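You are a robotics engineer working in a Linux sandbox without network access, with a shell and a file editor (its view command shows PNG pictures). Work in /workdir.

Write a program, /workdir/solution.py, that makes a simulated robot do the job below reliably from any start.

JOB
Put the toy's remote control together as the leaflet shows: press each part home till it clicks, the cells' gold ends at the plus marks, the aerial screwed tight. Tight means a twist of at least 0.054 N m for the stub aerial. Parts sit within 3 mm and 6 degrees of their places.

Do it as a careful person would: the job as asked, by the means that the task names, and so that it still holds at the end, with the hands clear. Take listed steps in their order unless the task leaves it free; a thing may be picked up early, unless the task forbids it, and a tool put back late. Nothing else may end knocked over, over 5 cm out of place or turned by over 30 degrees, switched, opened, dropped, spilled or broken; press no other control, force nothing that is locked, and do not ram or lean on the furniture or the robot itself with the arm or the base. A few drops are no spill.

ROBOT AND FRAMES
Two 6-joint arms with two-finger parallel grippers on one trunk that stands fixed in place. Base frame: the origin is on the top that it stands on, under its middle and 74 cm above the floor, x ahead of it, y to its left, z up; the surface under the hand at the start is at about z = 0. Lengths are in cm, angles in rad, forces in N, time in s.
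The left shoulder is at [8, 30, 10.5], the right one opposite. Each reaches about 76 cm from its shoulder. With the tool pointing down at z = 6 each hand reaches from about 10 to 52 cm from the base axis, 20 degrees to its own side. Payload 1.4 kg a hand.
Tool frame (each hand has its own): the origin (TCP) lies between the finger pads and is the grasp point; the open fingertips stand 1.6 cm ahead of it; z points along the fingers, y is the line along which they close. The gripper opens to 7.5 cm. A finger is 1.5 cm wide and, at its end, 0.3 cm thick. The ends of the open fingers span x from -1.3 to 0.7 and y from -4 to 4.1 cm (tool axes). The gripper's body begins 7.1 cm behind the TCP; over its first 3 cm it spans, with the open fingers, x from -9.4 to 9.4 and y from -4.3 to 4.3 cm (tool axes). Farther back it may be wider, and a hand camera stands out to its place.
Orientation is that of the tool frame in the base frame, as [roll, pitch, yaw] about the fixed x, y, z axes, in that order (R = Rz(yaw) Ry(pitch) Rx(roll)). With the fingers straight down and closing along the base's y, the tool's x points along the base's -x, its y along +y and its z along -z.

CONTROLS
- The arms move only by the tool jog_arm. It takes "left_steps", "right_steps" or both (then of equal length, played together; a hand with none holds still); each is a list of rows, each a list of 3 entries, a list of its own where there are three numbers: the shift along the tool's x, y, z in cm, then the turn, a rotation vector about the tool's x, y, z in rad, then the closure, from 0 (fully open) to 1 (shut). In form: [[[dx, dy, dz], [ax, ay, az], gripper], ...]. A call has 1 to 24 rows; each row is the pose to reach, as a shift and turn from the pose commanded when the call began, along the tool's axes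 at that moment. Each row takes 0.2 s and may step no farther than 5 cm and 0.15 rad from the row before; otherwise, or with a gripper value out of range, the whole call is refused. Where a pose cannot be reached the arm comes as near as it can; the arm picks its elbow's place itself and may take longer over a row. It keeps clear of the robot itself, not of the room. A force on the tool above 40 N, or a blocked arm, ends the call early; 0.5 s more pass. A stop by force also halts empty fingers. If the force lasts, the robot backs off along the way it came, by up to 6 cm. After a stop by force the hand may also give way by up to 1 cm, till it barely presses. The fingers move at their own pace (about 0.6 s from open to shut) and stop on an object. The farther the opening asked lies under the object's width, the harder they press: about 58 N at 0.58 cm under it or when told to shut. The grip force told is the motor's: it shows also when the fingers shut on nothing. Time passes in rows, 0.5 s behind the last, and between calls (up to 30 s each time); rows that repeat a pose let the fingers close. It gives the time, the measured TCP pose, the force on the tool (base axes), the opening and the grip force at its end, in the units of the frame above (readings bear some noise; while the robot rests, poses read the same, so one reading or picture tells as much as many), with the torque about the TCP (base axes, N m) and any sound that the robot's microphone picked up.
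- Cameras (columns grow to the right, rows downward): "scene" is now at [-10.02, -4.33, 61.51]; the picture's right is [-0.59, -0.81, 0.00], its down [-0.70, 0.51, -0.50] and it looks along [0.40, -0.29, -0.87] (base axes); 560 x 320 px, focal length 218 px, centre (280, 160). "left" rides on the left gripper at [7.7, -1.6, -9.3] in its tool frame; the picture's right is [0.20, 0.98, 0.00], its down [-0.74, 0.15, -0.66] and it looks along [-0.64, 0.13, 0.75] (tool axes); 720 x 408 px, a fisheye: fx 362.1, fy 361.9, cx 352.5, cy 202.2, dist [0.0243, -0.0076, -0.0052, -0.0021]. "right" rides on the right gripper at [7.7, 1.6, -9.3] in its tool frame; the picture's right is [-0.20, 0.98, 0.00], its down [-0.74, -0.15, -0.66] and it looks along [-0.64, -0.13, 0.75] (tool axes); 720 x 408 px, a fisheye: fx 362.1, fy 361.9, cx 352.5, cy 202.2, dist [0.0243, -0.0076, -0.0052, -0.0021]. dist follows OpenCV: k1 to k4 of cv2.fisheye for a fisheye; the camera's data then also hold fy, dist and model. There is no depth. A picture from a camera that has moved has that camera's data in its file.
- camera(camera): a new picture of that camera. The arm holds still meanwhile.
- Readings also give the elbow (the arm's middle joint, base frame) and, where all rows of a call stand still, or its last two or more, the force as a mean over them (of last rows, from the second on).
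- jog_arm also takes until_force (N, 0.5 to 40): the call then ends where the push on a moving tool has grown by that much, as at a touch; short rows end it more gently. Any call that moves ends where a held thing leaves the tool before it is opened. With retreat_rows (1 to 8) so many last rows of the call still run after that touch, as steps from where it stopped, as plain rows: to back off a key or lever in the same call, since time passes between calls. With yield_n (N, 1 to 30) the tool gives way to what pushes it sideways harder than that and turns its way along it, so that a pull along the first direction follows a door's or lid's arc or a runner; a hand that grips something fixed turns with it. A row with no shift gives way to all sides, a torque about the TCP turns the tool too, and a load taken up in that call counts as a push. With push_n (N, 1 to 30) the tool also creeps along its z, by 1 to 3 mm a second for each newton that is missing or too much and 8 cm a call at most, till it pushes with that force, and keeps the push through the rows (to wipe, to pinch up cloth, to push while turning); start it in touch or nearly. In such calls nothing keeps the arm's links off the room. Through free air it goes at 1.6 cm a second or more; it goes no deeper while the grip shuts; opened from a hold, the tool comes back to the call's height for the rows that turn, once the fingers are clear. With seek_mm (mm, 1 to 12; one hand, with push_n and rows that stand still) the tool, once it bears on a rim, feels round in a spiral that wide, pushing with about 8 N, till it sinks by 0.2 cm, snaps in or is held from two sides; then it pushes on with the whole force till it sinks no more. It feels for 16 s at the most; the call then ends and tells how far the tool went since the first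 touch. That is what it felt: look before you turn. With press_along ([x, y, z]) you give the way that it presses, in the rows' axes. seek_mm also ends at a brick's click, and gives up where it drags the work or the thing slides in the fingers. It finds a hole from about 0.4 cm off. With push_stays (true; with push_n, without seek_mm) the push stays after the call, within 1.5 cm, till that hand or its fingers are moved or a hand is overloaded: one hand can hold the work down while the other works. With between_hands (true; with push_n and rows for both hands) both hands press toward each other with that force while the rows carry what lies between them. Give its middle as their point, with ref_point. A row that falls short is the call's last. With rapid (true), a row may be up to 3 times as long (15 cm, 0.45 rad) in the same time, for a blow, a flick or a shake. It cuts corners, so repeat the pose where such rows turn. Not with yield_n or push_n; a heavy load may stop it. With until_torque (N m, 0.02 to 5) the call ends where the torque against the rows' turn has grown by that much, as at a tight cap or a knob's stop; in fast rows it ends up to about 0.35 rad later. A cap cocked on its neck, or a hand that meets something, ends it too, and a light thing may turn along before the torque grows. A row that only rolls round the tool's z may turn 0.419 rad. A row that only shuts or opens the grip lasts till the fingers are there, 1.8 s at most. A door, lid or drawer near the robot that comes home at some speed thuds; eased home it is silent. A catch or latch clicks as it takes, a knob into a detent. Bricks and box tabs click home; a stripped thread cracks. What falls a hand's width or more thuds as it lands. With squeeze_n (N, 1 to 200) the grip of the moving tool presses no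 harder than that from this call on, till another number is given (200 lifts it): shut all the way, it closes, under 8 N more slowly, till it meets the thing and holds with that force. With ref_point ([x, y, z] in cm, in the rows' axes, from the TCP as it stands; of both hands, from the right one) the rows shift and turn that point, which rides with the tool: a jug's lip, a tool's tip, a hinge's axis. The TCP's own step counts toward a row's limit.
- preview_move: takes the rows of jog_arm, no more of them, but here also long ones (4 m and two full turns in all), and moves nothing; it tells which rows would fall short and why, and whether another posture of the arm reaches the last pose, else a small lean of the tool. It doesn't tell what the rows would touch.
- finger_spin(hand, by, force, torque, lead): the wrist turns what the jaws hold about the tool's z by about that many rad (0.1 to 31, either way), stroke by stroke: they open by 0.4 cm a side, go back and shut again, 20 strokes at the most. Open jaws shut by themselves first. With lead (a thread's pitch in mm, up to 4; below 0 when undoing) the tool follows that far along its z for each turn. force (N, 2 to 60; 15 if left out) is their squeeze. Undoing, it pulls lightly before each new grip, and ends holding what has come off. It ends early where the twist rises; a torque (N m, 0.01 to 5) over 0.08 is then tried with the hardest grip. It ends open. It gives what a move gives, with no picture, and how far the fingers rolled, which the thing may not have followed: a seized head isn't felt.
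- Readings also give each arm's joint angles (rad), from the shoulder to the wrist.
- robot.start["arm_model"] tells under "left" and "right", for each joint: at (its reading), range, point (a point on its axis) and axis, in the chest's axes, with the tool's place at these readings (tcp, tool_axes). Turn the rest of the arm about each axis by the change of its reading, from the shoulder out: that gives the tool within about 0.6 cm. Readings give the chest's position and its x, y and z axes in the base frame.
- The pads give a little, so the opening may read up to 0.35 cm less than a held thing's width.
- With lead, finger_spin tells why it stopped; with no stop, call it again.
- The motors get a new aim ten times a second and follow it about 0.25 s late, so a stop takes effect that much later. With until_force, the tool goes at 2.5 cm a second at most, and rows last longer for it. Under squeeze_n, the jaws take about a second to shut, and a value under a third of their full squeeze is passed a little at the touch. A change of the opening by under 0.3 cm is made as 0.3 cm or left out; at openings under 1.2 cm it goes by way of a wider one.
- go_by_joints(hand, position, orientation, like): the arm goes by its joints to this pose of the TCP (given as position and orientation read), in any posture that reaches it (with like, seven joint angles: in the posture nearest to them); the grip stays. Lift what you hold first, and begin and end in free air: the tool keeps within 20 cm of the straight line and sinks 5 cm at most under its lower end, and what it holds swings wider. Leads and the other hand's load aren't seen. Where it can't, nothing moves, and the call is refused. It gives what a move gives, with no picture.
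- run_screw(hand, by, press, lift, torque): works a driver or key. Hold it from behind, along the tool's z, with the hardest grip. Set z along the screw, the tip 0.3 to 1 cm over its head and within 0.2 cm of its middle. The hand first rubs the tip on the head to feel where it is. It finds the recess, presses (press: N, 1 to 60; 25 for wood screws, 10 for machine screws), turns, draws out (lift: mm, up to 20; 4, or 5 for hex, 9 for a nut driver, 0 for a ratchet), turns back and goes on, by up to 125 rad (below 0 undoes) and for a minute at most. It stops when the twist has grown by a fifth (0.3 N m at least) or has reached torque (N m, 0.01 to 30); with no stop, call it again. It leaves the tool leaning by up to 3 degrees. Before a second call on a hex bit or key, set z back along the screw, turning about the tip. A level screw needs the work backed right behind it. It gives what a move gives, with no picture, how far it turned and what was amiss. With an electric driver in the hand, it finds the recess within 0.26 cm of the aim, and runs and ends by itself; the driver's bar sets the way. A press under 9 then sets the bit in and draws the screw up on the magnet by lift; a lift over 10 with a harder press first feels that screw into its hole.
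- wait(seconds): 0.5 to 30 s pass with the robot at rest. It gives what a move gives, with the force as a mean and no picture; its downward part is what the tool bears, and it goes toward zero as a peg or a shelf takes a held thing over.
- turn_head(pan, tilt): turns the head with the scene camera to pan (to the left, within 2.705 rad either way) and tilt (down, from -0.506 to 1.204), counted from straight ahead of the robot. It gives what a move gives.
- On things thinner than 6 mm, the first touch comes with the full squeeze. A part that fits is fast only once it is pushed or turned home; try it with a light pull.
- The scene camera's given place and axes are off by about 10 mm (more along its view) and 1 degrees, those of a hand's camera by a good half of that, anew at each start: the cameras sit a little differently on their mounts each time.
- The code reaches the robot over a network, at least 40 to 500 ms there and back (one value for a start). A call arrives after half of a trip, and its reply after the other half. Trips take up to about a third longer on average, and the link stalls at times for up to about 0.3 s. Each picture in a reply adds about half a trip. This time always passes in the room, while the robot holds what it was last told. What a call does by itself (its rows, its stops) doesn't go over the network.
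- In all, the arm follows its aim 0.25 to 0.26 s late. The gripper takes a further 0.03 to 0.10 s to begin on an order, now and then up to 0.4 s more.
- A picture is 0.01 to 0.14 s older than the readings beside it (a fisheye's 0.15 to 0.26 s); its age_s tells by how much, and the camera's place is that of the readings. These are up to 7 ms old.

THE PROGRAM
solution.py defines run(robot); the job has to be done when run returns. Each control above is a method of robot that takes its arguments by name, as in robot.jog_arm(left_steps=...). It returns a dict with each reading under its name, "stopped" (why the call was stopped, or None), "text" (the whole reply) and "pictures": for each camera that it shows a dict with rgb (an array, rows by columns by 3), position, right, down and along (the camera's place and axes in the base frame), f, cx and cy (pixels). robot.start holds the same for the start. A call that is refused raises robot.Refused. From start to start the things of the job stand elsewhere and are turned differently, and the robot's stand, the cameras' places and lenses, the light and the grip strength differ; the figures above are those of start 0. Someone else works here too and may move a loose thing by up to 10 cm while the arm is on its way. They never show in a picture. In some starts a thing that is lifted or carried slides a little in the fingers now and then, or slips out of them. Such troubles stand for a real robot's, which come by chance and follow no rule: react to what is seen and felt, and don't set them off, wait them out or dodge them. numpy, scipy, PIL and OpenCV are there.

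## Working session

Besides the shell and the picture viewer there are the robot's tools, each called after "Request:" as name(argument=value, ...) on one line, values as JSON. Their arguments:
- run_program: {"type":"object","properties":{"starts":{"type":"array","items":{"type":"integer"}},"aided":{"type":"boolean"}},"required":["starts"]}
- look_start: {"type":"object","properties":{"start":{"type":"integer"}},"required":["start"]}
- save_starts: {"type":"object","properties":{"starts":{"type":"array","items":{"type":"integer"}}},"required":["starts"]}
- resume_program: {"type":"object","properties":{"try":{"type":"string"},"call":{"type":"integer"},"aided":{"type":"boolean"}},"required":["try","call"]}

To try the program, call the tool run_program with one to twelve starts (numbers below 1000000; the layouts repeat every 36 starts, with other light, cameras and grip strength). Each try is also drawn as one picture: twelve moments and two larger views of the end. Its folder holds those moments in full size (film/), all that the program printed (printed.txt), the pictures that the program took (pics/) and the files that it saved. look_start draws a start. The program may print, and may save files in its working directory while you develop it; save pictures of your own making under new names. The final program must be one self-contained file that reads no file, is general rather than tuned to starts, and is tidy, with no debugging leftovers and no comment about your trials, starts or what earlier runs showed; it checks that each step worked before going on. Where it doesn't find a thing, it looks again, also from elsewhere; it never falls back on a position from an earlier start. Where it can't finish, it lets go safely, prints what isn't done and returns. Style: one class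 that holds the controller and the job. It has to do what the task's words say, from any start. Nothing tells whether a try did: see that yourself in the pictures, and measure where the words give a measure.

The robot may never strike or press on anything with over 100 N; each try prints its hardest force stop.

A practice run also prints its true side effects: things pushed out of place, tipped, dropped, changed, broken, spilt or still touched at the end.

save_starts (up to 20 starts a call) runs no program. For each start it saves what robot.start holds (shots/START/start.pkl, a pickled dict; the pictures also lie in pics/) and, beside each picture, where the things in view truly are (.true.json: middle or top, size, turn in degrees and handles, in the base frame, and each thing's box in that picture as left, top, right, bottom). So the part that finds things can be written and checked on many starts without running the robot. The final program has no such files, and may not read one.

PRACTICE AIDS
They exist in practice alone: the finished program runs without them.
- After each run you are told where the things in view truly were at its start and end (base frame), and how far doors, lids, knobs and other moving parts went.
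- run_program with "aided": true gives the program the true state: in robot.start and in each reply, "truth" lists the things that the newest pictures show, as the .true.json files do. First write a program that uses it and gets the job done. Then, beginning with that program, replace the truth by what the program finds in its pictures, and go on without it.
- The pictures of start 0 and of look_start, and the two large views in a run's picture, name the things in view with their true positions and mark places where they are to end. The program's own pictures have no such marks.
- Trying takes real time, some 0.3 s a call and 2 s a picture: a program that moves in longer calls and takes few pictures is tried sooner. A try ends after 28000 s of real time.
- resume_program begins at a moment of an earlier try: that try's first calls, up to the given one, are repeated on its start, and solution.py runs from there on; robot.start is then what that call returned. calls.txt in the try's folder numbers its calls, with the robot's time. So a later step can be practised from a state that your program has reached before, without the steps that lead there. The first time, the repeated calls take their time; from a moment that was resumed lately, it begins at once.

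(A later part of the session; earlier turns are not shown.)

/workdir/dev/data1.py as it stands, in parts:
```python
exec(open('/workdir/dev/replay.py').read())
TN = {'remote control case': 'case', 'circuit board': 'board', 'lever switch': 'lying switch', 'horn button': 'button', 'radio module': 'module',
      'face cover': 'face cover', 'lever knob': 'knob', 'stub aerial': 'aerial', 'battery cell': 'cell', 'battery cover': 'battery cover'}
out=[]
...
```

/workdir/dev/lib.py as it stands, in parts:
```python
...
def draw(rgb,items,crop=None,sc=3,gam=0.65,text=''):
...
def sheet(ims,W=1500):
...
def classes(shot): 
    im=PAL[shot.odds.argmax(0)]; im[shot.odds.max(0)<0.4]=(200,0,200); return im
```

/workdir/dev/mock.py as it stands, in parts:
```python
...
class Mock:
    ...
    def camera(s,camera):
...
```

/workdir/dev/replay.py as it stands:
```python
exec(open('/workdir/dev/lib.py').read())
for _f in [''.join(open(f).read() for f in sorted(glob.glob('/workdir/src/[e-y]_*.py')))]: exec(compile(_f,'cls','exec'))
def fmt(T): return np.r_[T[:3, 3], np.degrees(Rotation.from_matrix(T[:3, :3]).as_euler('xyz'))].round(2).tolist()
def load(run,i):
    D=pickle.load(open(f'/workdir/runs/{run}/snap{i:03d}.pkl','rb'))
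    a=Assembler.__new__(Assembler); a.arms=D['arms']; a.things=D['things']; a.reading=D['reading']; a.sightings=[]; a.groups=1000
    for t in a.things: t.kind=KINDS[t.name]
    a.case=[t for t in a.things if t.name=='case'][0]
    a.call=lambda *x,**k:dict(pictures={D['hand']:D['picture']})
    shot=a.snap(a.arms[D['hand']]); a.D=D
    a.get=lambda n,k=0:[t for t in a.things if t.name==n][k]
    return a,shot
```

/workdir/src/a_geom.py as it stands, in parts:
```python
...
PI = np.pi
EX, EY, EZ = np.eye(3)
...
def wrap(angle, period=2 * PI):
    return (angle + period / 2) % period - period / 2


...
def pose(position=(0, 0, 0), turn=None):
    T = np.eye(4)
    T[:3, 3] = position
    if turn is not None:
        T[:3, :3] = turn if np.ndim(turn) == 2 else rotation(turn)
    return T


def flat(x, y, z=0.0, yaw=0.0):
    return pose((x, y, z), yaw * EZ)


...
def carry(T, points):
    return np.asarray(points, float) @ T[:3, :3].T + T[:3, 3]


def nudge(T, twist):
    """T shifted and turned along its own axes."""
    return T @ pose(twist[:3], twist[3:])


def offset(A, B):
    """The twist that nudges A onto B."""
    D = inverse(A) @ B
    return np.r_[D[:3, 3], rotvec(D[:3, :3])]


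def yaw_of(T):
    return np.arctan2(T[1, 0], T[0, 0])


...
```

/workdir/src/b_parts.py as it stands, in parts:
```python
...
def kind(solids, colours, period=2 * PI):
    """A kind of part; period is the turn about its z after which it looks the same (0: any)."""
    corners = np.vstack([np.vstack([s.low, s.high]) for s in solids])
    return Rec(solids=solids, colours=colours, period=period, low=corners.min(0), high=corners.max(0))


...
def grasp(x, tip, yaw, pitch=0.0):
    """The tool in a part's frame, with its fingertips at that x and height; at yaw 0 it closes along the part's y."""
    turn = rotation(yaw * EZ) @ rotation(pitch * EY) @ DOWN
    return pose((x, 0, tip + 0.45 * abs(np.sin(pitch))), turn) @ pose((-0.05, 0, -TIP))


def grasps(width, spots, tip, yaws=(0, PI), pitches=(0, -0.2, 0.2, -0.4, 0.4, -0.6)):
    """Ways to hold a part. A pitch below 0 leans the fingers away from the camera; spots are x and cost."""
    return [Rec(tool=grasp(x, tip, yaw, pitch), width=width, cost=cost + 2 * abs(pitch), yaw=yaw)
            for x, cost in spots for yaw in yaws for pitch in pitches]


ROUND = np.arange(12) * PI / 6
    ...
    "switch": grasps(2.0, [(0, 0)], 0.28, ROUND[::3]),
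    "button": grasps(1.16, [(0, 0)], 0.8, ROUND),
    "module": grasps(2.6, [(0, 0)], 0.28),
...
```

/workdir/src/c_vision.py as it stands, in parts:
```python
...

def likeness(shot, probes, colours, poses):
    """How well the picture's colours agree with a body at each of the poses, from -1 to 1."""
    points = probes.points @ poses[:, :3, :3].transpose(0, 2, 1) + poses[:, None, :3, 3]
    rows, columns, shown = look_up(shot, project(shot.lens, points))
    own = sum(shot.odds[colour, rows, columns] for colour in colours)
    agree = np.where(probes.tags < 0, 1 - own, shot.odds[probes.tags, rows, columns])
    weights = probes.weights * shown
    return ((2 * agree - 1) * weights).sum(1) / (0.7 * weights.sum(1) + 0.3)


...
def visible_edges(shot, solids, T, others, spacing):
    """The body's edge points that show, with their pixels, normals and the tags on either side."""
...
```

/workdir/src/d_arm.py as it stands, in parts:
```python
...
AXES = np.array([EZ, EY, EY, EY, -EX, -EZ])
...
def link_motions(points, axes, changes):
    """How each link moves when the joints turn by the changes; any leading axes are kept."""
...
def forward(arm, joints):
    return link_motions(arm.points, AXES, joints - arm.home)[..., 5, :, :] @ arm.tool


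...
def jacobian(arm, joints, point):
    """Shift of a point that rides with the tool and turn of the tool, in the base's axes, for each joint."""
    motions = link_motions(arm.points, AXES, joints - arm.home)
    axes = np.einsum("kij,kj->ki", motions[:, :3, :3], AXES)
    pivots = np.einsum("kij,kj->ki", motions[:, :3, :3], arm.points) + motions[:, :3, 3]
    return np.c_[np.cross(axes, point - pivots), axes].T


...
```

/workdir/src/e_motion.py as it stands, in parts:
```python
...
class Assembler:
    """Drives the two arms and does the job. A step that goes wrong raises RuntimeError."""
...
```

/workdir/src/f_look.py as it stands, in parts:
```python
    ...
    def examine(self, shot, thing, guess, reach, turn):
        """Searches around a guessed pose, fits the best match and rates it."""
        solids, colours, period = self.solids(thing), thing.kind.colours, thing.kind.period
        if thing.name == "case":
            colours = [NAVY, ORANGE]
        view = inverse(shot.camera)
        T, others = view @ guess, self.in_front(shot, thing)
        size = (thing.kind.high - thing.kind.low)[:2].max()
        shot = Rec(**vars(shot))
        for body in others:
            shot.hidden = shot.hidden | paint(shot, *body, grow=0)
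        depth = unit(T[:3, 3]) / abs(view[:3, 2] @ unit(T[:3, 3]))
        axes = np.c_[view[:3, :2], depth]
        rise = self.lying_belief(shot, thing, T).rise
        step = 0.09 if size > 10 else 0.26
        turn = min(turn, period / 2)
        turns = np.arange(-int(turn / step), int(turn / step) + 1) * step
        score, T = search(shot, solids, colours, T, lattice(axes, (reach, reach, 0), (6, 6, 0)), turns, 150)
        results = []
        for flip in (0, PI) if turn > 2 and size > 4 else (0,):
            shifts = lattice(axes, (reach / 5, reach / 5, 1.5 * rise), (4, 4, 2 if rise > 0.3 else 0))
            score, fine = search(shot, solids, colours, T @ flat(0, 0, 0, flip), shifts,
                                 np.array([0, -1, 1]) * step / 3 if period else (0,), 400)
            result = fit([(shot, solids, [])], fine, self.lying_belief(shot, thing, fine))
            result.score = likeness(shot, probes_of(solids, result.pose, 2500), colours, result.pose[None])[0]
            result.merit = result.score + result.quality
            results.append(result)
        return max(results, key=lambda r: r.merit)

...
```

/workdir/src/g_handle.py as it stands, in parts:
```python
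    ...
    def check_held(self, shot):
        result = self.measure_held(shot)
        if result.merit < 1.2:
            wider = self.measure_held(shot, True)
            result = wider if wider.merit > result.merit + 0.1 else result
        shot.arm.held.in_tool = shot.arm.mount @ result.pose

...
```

```bash
cd /workdir && export OMP_NUM_THREADS=1 && cat > dev/an1.py <<'E'
exec(open('/workdir/dev/replay.py').read())
A=pickle.load(open('dev/d1a.pkl','rb'))+pickle.load(open('dev/d1b.pkl','rb'))
for n in sorted({r.n for r in A}):
    G=[r for r in A if r.n==n]; print(n,len(G),'q',np.percentile([r.q for r in G],[10,30,50,90]),'s',np.percentile([r.score for r in G],[10,30,50,90]))
A=[r for r in A if r.q>0.65 and r.score>0.5 and r.count>60 and r.n in('case','board','face cover','battery cover')]
for r in A:
    if r.n=='battery cover' and abs(wrap(yaw_of(forward(r.arm,r.joints)@r.mount@r.T)-yaw_of(r.true)))>2: r.T=r.T@flat(0,0,0,PI)
A=[r for r in A if abs(wrap(yaw_of(forward(r.arm,r.joints)@r.mount@r.T)-yaw_of(r.true)))<.3]
keys=[k for k in sorted({(r.s,r.h) for r in A}) if sum((r.s,r.h)==k for r in A)>=8]; A=[r for r in A if (r.s,r.h) in keys]; print(len(A),[(k,sum((r.s,r.h)==k for r in A)) for k in keys])
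names=['case','board','face cover','battery cover']
def feats(r):
    m=link_motions(r.arm.points,AXES,r.joints-r.arm.home); P=np.einsum("kij,kj->ki",m[:,:3,:3],r.arm.points)+m[:,:3,3]; ax=np.einsum("kij,kj->ki",m[:,:3,:3],AXES)
    T=forward(r.arm,r.joints); com=carry(T,(-3,0,-11))
    masses=[(1,(P[1]+P[2])/2,1.2),(2,(P[2]+P[3])/2,0.9),(3,P[4],0.5),(5,com,0.8)]
    return np.array([sum(ax[j]@np.cross(p-P[j],-EZ*9.81*w)/100 for l,p,w in masses if l>=j) for j in range(6)])
for r in A:
    r.tq=feats(r); C=np.linalg.inv(r.info+1e-3*np.eye(6))*4+np.diag([.04**2]*3+[.003**2]*3); r.L=np.linalg.cholesky(np.linalg.inv(C)).T
objs=sorted({(r.s,r.n,tuple(r.true[:2,3])) for r in A})
def solve(use_sag,use_mount,use_scale,use_sign=0):
    nG=6+4+6; N=nG+12*len(keys)+3*len(objs); x=np.zeros(N)
    sig=np.r_[np.full(6,.02 if use_sag else 1e-7),np.full(4,.02 if use_scale else 1e-7),np.full(6,.02 if use_sign else 1e-7),np.tile(np.r_[np.full(6,.04),np.array([.15,.15,.25,.01,.01,.01])*(1 if use_mount else 1e-5)],len(keys)),np.tile([.03,.03,.005],len(objs))]
    def one(r,x):
        k=nG+12*keys.index((r.s,r.h)); o=nG+12*len(keys)+3*objs.index((r.s,r.n,tuple(r.true[:2,3])))
        T=r.T.copy(); T[:3,3]*=1+x[6+names.index(r.n)]
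        return offset(r.true@flat(*x[o:o+2],0,x[o+2]),nudge(forward(r.arm,r.joints+x[k:k+6]+x[:6]*r.tq+x[10:16]*np.tanh(r.tq/.1))@r.mount,x[k+6:k+12])@T),list(range(nG))+list(range(k,k+12))+list(range(o,o+3))
    for it in range(3):
        H=np.diag(sig**-2); g=x/sig**2; E=[]
        for r in A:
            e,idx=one(r,x); J=np.array([(one(r,x+1e-5*(np.arange(N)==i))[0]-e)/1e-5 for i in idx]).T; w=1/(1+np.sum((r.L@e)**2)/30) if it else 1
            H[np.ix_(idx,idx)]+=w*(r.L@J).T@(r.L@J); g[idx]+=w*(r.L@J).T@(r.L@e)
        x=x-np.linalg.solve(H,g)
    E=np.array([one(r,x)[0] for r in A]); mad=1.48*np.median(abs(E),0)
    print('sag',use_sag,'mount',use_mount,'scale',use_scale,'sign',use_sign,'rms',E[:,:3].std(0),np.degrees(E[:,3:].std(0)),'mad',mad[:3],np.degrees(mad[3:]),'\n   sag deg/Nm',np.degrees(x[:6]),'scale',x[6:10],'sign',np.degrees(x[10:16]),'z by kind',[round(np.median(E[[r.n==n for r in A],2]),2) for n in names])
    return x[nG:nG+12*len(keys)].reshape(-1,12)
solve(0,0,0); solve(0,0,1); solve(1,0,1); solve(0,1,1); X=solve(1,1,1,1); X[:,:6]*=57.3; X[:,9:]*=57.3; print(X.round(2))
E
python dev/an1.py
```

```text
aerial 89 q [0.501 0.845 0.893 0.945] s [0.099 0.641 0.68  0.723]
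battery cover 83 q [0.927 0.958 0.969 0.98 ] s [0.717 0.802 0.852 0.916]
board 87 q [0.717 0.778 0.837 0.941] s [0.657 0.705 0.739 0.795]
button 55 q [0.819 0.881 0.901 0.928] s [0.655 0.743 0.77  0.841]
case 105 q [0.708 0.802 0.821 0.903] s [0.654 0.705 0.742 0.813]
cell 89 q [0.708 0.818 0.842 0.899] s [0.407 0.56  0.617 0.743]
face cover 48 q [0.757 0.805 0.835 0.88 ] s [0.502 0.598 0.648 0.735]
knob 85 q [0.874 0.906 0.912 0.937] s [0.422 0.57  0.609 0.721]
lying switch 144 q [0.403 0.746 0.805 0.87 ] s [0.298 0.526 0.603 0.7  ]
module 50 q [0.799 0.886 0.899 0.931] s [0.581 0.689 0.718 0.789]
301 [((3, 'left'), 28), ((3, 'right'), 33), ((6, 'left'), 22), ((6, 'right'), 27), ((21, 'left'), 29), ((21, 'right'), 20), ((25, 'left'), 33), ((25, 'right'), 31), ((32, 'left'), 13), ((32, 'right'), 20), ((35, 'left'), 45)]
sag 0 mount 0 scale 0 sign 0 rms [0.162 0.145 0.174] [0.78  0.554 0.387] mad [0.105 0.096 0.155] [0.571 0.484 0.257] 
   sag deg/Nm [ 0.  0.  0.  0.  0. -0.] scale [ 0. -0.  0. -0.] sign [ 0. -0. -0.  0.  0. -0.] z by kind [np.float64(0.04), np.float64(-0.08), np.float64(0.05), np.float64(-0.11)]
sag 0 mount 0 scale 1 sign 0 rms [0.16  0.133 0.158] [0.779 0.545 0.383] mad [0.11  0.097 0.127] [0.568 0.489 0.258] 
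   sag deg/Nm [ 0.  0.  0.  0.  0. -0.] scale [ 0.002 -0.003  0.003 -0.004] sign [ 0.  0. -0.  0.  0. -0.] z by kind [np.float64(0.03), np.float64(-0.05), np.float64(0.02), np.float64(-0.06)]
sag 1 mount 0 scale 1 sign 0 rms [0.15  0.122 0.141] [0.698 0.486 0.382] mad [0.096 0.096 0.127] [0.468 0.438 0.258] 
   sag deg/Nm [ 0.     0.096 -0.197  1.114  2.072  0.002] scale [ 0.001 -0.003  0.002 -0.005] sign [ 0. -0.  0. -0. -0.  0.] z by kind [np.float64(0.03), np.float64(-0.06), np.float64(0.03), np.float64(-0.08)]
sag 0 mount 1 scale 1 sign 0 rms [0.153 0.115 0.14 ] [0.738 0.57  0.386] mad [0.085 0.071 0.109] [0.58  0.423 0.285] 
   sag deg/Nm [ 0.  0.  0.  0. -0. -0.] scale [ 0.002 -0.004  0.004 -0.005] sign [ 0.  0.  0.  0. -0. -0.] z by kind [np.float64(0.02), np.float64(-0.05), np.float64(0.04), np.float64(-0.07)]
sag 1 mount 1 scale 1 sign 1 rms [0.148 0.112 0.134] [0.688 0.515 0.383] mad [0.086 0.077 0.114] [0.421 0.433 0.262] 
   sag deg/Nm [ 0.     0.084 -0.018  1.022  2.594 -0.022] scale [ 0.    -0.004  0.003 -0.006] sign [ 0.    -0.498  0.378 -0.075 -0.277 -0.218] z by kind [np.float64(0.03), np.float64(-0.05), np.float64(0.04), np.float64(-0.08)]
[[-1.48 -0.42  1.29 -3.17 -0.86 -1.72  0.02  0.17 -0.44 -0.92  0.08 -0.16]
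 [ 0.09 -0.05 -0.3   0.42  1.33  1.61  0.08  0.14 -0.03 -0.08 -0.11 -0.25]
 [ 0.01 -0.58 -0.04  0.68 -0.56 -3.33 -0.   -0.01  0.13 -0.02  0.09 -0.19]
 [ 0.92 -0.59  0.34 -1.29  0.19 -1.44 -0.08  0.14 -0.16 -0.24  0.08  0.3 ]
 [ 1.08  0.91 -0.69  0.62  1.89 -0.65 -0.02  0.14 -0.19 -0.44 -0.08 -0.07]
 [ 0.47 -0.9   0.74 -1.41 -0.09  0.12 -0.07  0.06 -0.06 -0.16  0.16  0.47]
 [ 0.42  0.47  0.07  0.35 -0.75 -1.68 -0.02  0.3  -0.33  0.05 -0.1  -0.22]
 [ 0.26 -0.65  0.24 -0.44 -0.15 -3.34 -0.03  0.01  0.05 -0.08  0.12 -0.03]
 [-0.02  0.51 -1.45  0.79  0.72  3.71  0.03  0.03  0.07  0.01 -0.1   0.07]
 [-0.01 -0.89  1.32 -2.24 -1.5  -2.    0.01  0.39 -0.29 -0.12 -0.01 -0.2 ]
 [ 0.38  0.19 -0.02  0.05  0.6   0.89 -0.    0.22 -0.17 -0.13 -0.09 -0.02]]
```

Request:
run_program(starts=[21,25], aided=true)

```text
start 21: the program ran to its end; ended at 115 s after 72 calls; force stops 0; side effects: rc button is still touched; picture: runs/014_start21/film.png
truly, at the start (base frame, cm): remote control case middle [19.9, -3.0, 1.7], turned 104.0 degrees; horn button middle [24.1, -41.9, 0.9], turned 22.0 degrees; battery cell middle [23.8, 32.0, 0.7], turned 5.0 degrees; battery cell middle [16.3, 16.6, 0.7], turned -86.0 degrees; circuit board middle [32.7, 20.0, 2.0], turned -90.0 degrees; lever switch middle [18.0, -19.3, 1.0], turned -115.0 degrees; lever switch middle [29.6, -9.3, 1.0], turned -160.0 degrees; radio module middle [25.8, -16.1, 0.5], turned 62.0 degrees; face cover middle [40.4, -31.8, 0.7], turned -4.0 degrees; lever knob middle [22.4, -22.7, 0.6], turned -48.0 degrees; lever knob middle [24.3, -31.2, 0.6], turned 77.0 degrees; stub aerial middle [26.5, 13.2, 4.2], turned -90.0 degrees; battery cover middle [41.7, 2.2, 0.6], turned 75.0 degrees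; parts rest middle [29.5, 19.0, 0.8], turned -90.0 degrees; remote control leaflet middle [60.8, -5.5, 13.3], turned -87.0 degrees; core pin holder middle [31.0, 71.5, 1.0], turned -90.0 degrees
truly, at the end (base frame, cm): remote control case middle [19.8, -2.6, 1.7], turned 104.0 degrees; horn button middle [24.0, -41.9, 0.9], turned 22.0 degrees; battery cell middle [16.3, 16.6, 0.7], turned -86.0 degrees; circuit board middle [18.7, -2.9, 1.7], turned 104.0 degrees; lever switch middle [18.0, -19.3, 1.0], turned -115.0 degrees; lever switch middle [29.6, -9.3, 1.0], turned -160.0 degrees; radio module middle [25.8, -16.1, 0.5], turned 62.0 degrees; face cover middle [40.4, -31.8, 0.7], turned -4.0 degrees; lever knob middle [22.4, -22.7, 0.6], turned -48.0 degrees; lever knob middle [24.3, -31.2, 0.6], turned 77.0 degrees; stub aerial middle [26.5, 13.2, 4.2], turned -90.0 degrees; battery cover middle [41.7, 2.2, 0.6], turned 75.0 degrees; parts rest middle [29.5, 19.0, 0.8], turned -90.0 degrees; remote control leaflet middle [60.8, -5.5, 13.3], turned -87.0 degrees

start 25: the program ran to its end; ended at 66 s after 37 calls; force stops 0; side effects: rc board is still touched; picture: runs/014_start25/film.png
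truly, at the start (base frame, cm): remote control case middle [32.3, 6.2, 1.7], turned -4.0 degrees; horn button middle [37.1, -27.5, 0.9], turned -15.0 degrees; battery cell middle [16.2, 31.4, 0.7], turned -97.0 degrees; battery cell middle [23.2, 28.0, 0.7], turned -129.0 degrees; circuit board middle [39.9, 28.1, 2.0], turned -86.0 degrees; lever switch middle [26.0, -36.6, 1.0], turned 26.0 degrees; lever switch middle [45.4, -3.3, 1.0], turned -114.0 degrees; radio module middle [16.6, -20.1, 0.5], turned 58.0 degrees; face cover middle [17.8, -0.4, 0.7], turned -85.0 degrees; lever knob middle [28.5, -1.9, 0.6], turned -68.0 degrees; lever knob middle [37.9, -17.6, 0.6], turned 11.0 degrees; stub aerial middle [34.2, 21.0, 4.2], turned -86.0 degrees; battery cover middle [39.4, -9.2, 0.6], turned -175.0 degrees; parts rest middle [36.8, 26.9, 0.8], turned -86.0 degrees; remote control leaflet middle [60.9, -6.9, 13.3], turned -89.0 degrees
truly, at the end (base frame, cm): remote control case middle [32.3, 6.2, 1.7], turned -4.0 degrees; horn button middle [37.1, -27.5, 0.9], turned -15.0 degrees; battery cell middle [16.2, 31.4, 0.7], turned -97.0 degrees; battery cell middle [23.2, 28.0, 0.7], turned -129.0 degrees; circuit board middle [32.5, 7.3, 6.7], turned -5.0 degrees; lever switch middle [26.0, -36.6, 1.0], turned 26.0 degrees; lever switch middle [45.4, -3.3, 1.0], turned -114.0 degrees; radio module middle [16.6, -20.1, 0.5], turned 58.0 degrees; face cover middle [17.8, -0.4, 0.7], turned -85.0 degrees; lever knob middle [28.5, -1.9, 0.6], turned -68.0 degrees; lever knob middle [37.9, -17.6, 0.6], turned 11.0 degrees; stub aerial middle [34.2, 21.0, 4.2], turned -86.0 degrees; battery cover middle [39.4, -9.2, 0.6], turned -175.0 degrees; parts rest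 middle [36.8, 26.9, 0.8], turned -86.0 degrees; remote control leaflet middle [60.9, -6.9, 13.3], turned -89.0 degrees
```

```bash
cd /workdir && for s in 21 25; do sed -n '/=====/,$p' runs/014_start$s/log.txt | cut -c1-330; echo; done
```

```text
===== board
 loc 10 c25 l board q0.90 s0.80 n497 [32.82, 20.44, 1.1, -0.39, 0.27, -90.36]
plan left 3.141592653589793 0.0 3.39
 loc 11 c28 l board q0.84 s0.75 n478 [32.9, 20.41, 1.14, -0.13, 0.22, -90.08]
 loc 12 c30 l board q0.79 s0.75 n504 [32.95, 20.4, 1.16, -0.43, 0.16, -89.96]
   grip c36 1.73 26.7 [-0.3, -0.2, 1.1]
 held 13 board () q0.62 s0.46 n293 d [0.14, -0.02, 0.13] [-0.5, 1.1, 0.4] open 1.73
 held 13 board (True,) q0.78 s0.50 n343 d [0.15, -0.01, 0.21] [-1.2, 2.3, 0.2] open 1.73
 loc 13 c39 l case q0.80 s0.51 n594 [20.87, -3.02, 0.11, 0.32, 0.07, 103.66]
   miss [0.09, 0.19, 2.43] [-1.8, -1.9, 0.8]
 held 14 board () q0.77 s0.47 n349 d [0.01, 0.0, -0.01] [-0.4, 0.1, 0.0] open 1.73
 loc 14 c42 l case q0.79 s0.51 n776 [20.9, -3.06, 0.08, 0.56, 0.25, 103.82]
   miss [0.02, 0.11, -0.03] [-0.7, -0.4, -0.6]
 held 15 board () q0.76 s0.46 n348 d [-0.0, 0.0, -0.01] [-0.1, -0.1, -0.0] open 1.73
 loc 15 c43 l case q0.78 s0.51 n766 [20.89, -3.06, 0.06, 0.45, 0.2, 103.83]
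   miss [0.02, 0.1, 1.28] [-0.7, -0.3, -0.6]
 held 16 board () q0.74 s0.45 n334 d [0.02, 0.0, -0.03] [-0.3, 0.1, -0.1] open 1.73
 held 16 board (True,) q0.73 s0.45 n330 d [0.02, 0.01, -0.03] [-0.6, 0.2, -0.1] open 1.73
 loc 16 c46 l case q0.75 s0.56 n798 [20.85, -3.09, 0.05, 0.52, 0.23, 103.82]
   miss [-0.02, -0.02, 0.08] [-0.5, 0.3, 0.1]
truth ([-0.05, 1.04, 2.5], [1.8, 3.1], 0, 2)
   before c46 [-0.02, 1.13, 1.95, -0.47, 0.29, 0.13] F [0.2, -0.1, 0.7] open 1.73
   push 3 c47 [-0.0, 1.16, 1.41, -0.47, 0.29, 0.13] F [-0.5, -0.3, 2.7] open 1.73
truth ([-0.05, 1.04, 1.9], [1.3, 2.6], 0, 2)
   push 3 c49 [0.01, 1.16, 1.41, -0.47, 0.29, 0.13] F [0.0, -0.5, 4.3] open 1.73
truth ([-0.05, 1.04, 1.9], [1.3, 2.6], 0, 2)
   push 8 c51 [-0.03, 1.27, 1.31, -0.48, 0.4, 0.07] F [0.4, -0.7, 9.0] open 1.73
truth ([-0.05, 1.04, 1.9], [1.2, 2.6], 0, 2)
   !! 53 None ['heard: snap']
   push 15 c53 [0.02, 1.22, 1.14, -0.48, 0.46, 0.13] F [0.0, -1.1, 12.5] open 1.73
truth ([0.1, 1.21, 1.7], [1.2, 2.3], 0, 0)
   push 25 c55 [-0.0, 1.23, 1.08, -0.6, 1.03, 0.13] F [-0.3, 0.1, 20.9] open 1.73
truth ([-0.0, 1.24, 1.7], [1.2, 2.3], 0, 0)
 loc 22 c60 l case q0.84 s0.63 n1229 [20.67, -2.79, 0.12, 0.05, 0.06, 103.7]
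truth ([-0.02, 1.14, 1.7], [1.2, 2.3], 0, 0)
===== button
 loc 23 c62 r button q0.89 s0.81 n116 [24.29, -42.27, -0.14, -1.43, -0.22, 15.95]
plan right 0.0 0.0 2.76
 loc 24 c65 r button q0.91 s0.80 n130 [24.36, -42.28, -0.04, -0.58, -0.27, 25.93]
 loc 25 c68 r button q0.85 s0.81 n138 [24.44, -42.33, -0.12, 0.16, -0.43, 17.17]
   grip c72 1.54 27.5 [0.1, -0.2, 0.2]
Traceback (most recent call last):
  File "solution.py", line 1284, in run
    d.pick(arm, th, p.hold, p.opening)
    ~~~~~~^^^^^^^^^^^^^^^^^^^^^^^^^^^^
  File "solution.py", line 1166, in pick
    raise RuntimeError(f"the grip on the {thing.name} failed")
RuntimeError: the grip on the button failed


===== board
 loc 10 c24 l board q0.84 s0.81 n493 [39.22, 28.63, 1.3, 0.1, 0.49, -86.45]
plan left 0 0.9423030794164456 3.39
 loc 11 c27 l board q0.93 s0.68 n458 [39.39, 28.65, 1.33, -0.2, 0.12, -86.32]
 loc 12 c31 l board q0.87 s0.72 n526 [39.35, 28.69, 1.38, -0.08, 0.17, -86.21]
   grip c34 1.71 27.4 [-0.5, -0.5, 0.7]
 held 13 board () q0.79 s0.71 n392 d [0.02, 0.02, -0.1] [0.3, 0.2, 0.1] open 1.71
 loc 13 c37 l case None
Traceback (most recent call last):
  File "solution.py", line 1286, in run
    d.steer(arm, shifted(seat, 2 * EZ), 0.3, 2)
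    ~~~~~~~^^^^^^^^^^^^^^^^^^^^^^^^^^^^^^^^^^^^
  File "solution.py", line 1187, in steer
    raise RuntimeError("the case is not where it was")
RuntimeError: the case is not where it was
```

```bash
cd /workdir && export OMP_NUM_THREADS=1 && cat > /tmp/t.py <<'E'
exec(open('/workdir/dev/replay.py').read())
a,shot=load('014_start25',13)
th=a.case; print(fmt(th.pose)); a.check_held(shot)
r=a.examine(shot,th,th.pose,1.5,0.2); print(r.quality,r.score,r.count,fmt(shot.camera@r.pose))
ims=[draw(a.D['picture']['rgb'],[visible_edges(shot,th.kind.solids,r.pose,[],0.05).pixels],[200,0,500,260],2),cv2.resize(classes(shot)[:260,200:500],None,fx=2,fy=2,interpolation=0)]
for i in (16,25):
    a,shot=load('014_start21',i); ims.append(draw(a.D['picture']['rgb'],[np.zeros((1,2))],[200,0,500,260],2))
cv2.imwrite('pics/m.png',sheet(ims,1200))
E
python /tmp/t.py; sed -n 66,73p runs/014_start21/calls.txt
```

```text
[32.0, 6.4, 0.03, -0.15, 0.21, -3.98]
0.8170347003154574 0.2833747232461189 735 [32.06, 6.49, 0.05, -0.08, 0.09, -3.85]
66 108.8 s jog_arm
67 109.7 s jog_arm
68 109.9 s camera
69 111.3 s jog_arm
70 112.2 s jog_arm
71 113.7 s jog_arm
72 114.8 s jog_arm
```

View /workdir/pics/m.png

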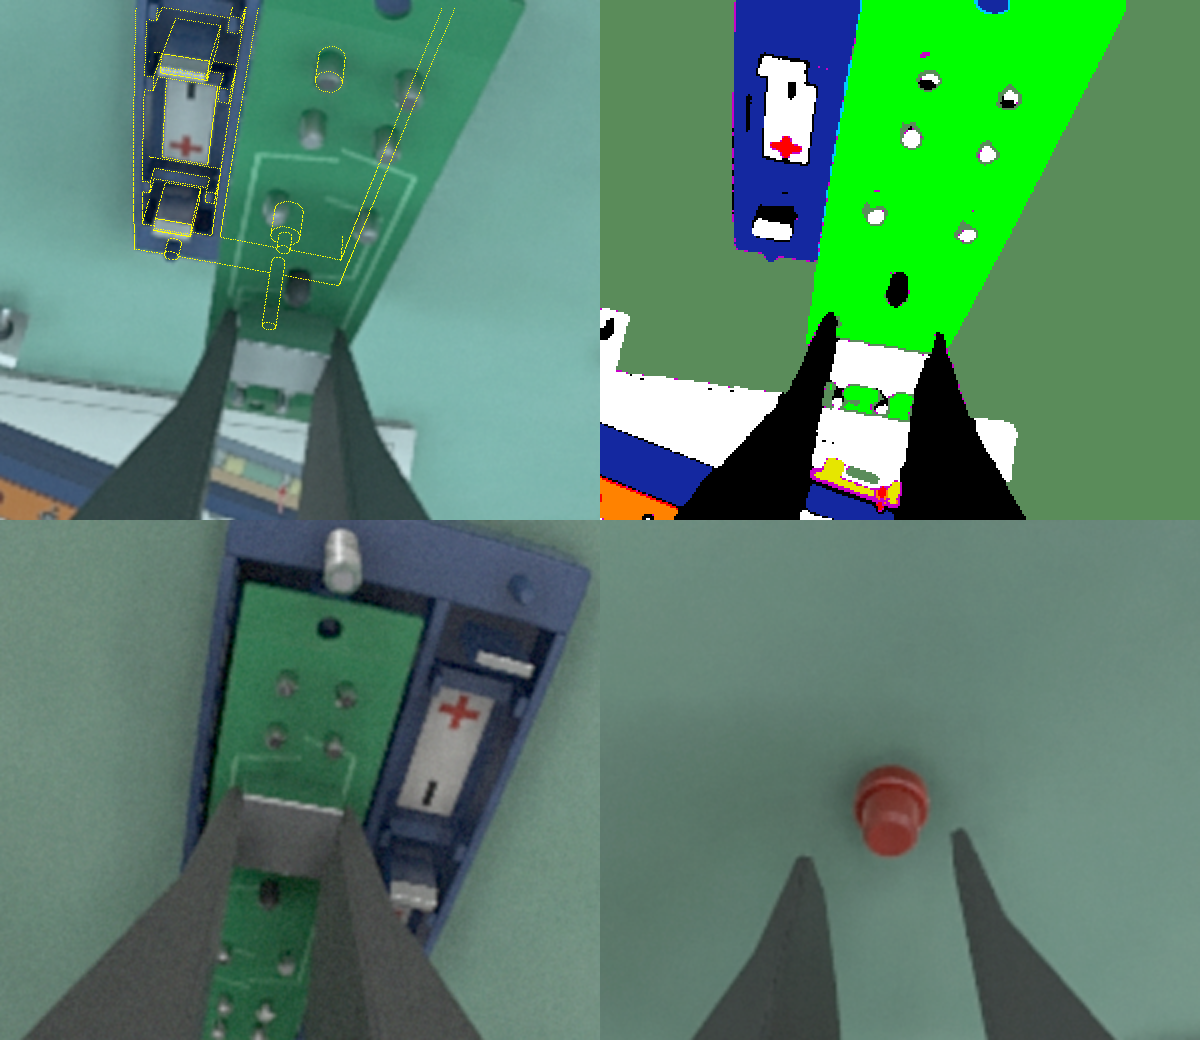

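```bash
cd /workdir && export OMP_NUM_THREADS=1 && python - <<'E'
s=open('src/c_vision.py').read()
s=s.replace("def likeness(shot, probes, colours, poses):","def likeness(shot, probes, colours, poses, doubt=0.3):").replace("(0.7 * weights.sum(1) + 0.3)","((1 - doubt) * weights.sum(1) + doubt)")
open('src/c_vision.py','w').write(s)
s=open('src/f_look.py').read()
s=s.replace("colours, result.pose[None])[0]","colours, result.pose[None], 0.05)[0]")
open('src/f_look.py','w').write(s)
s=open('src/b_parts.py').read()
s=s.replace('''    "button": grasps(1.16, [(0, 0)], 0.8, ROUND),''','''    "button": grasps(1.16, [(0, 0)], 0.9, ROUND),''')
s=s.replace('''    "button": grasps(''','''    "lying switch": [Rec(tool=flat(0, 0.9, 0, PI / 2) @ grasp(0, 0.35, yaw, 0) , width=2.0, cost=0, yaw=yaw) for yaw in (0, PI)],
    "button": grasps(''')
open('src/b_parts.py','w').write(s)
E
python - <<'E'
exec(open('/workdir/dev/replay.py').read())
st=pickle.load(open('shots/21/start.pkl','rb')); a=Assembler(Rec(start=st)); print(a.arms['left'].low,a.arms['left'].high,a.arms['left'].home,a.arms['left'].points)
E
ls pics runs/006_start0 | head -80
```

```text
[-2.583 -1.536  0.035 -1.536  0.035 -2.059] [3.019 2.059 3.054 1.536 3.107 2.059] [0.    0.45  1.336 1.355 1.571 0.   ] [[ 6.01  30.     6.42 ]
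 [ 8.01  30.    10.51 ]
 [19.5   30.    34.28 ]
 [44.721 30.    34.89 ]
 [44.716 30.    27.487]
 [44.716 30.    27.487]]
pics:
layouts.png
leaf0.png
leaf1.png
leaf2.png
leaf3.png
m.png
m1.png
m2.png
ref_circuit-board.png
ref_lever-switch.png

runs/006_start0:
calls.txt
film
film.png
pics
printed.txt
snap000_right_case.pkl
snap001_right_case.pkl
snap002_right_case.pkl
snap003_right_case.pkl
snap004_right_case.pkl
snap005_right_case.pkl
snap006_right_case.pkl
snap007_right_case.pkl
snap008_right_case.pkl
snap009_right_case.pkl
snap010_right_switch.pkl
snap011_right_switch.pkl
snap012_right_switch.pkl
snap013_right_switch.pkl
snap014_right_button.pkl
snap015_right_button.pkl
snap016_right_button.pkl
snap017_right_module.pkl
snap018_right_module.pkl
snap019_right_module.pkl
snap020_right_module.pkl
snap021_right_knob.pkl
snap022_right_knob.pkl
snap023_right_knob.pkl
snap024_right_knob.pkl
snap025_right_face.pkl
snap026_right_face.pkl
snap027_right_face.pkl
snap028_right_face.pkl
snap029_right_bcover.pkl
snap030_right_bcover.pkl
snap031_left_rest.pkl
snap032_left_rest.pkl
snap033_left_rest.pkl
snap034_left_board.pkl
snap035_left_cell.pkl
solution.py
```

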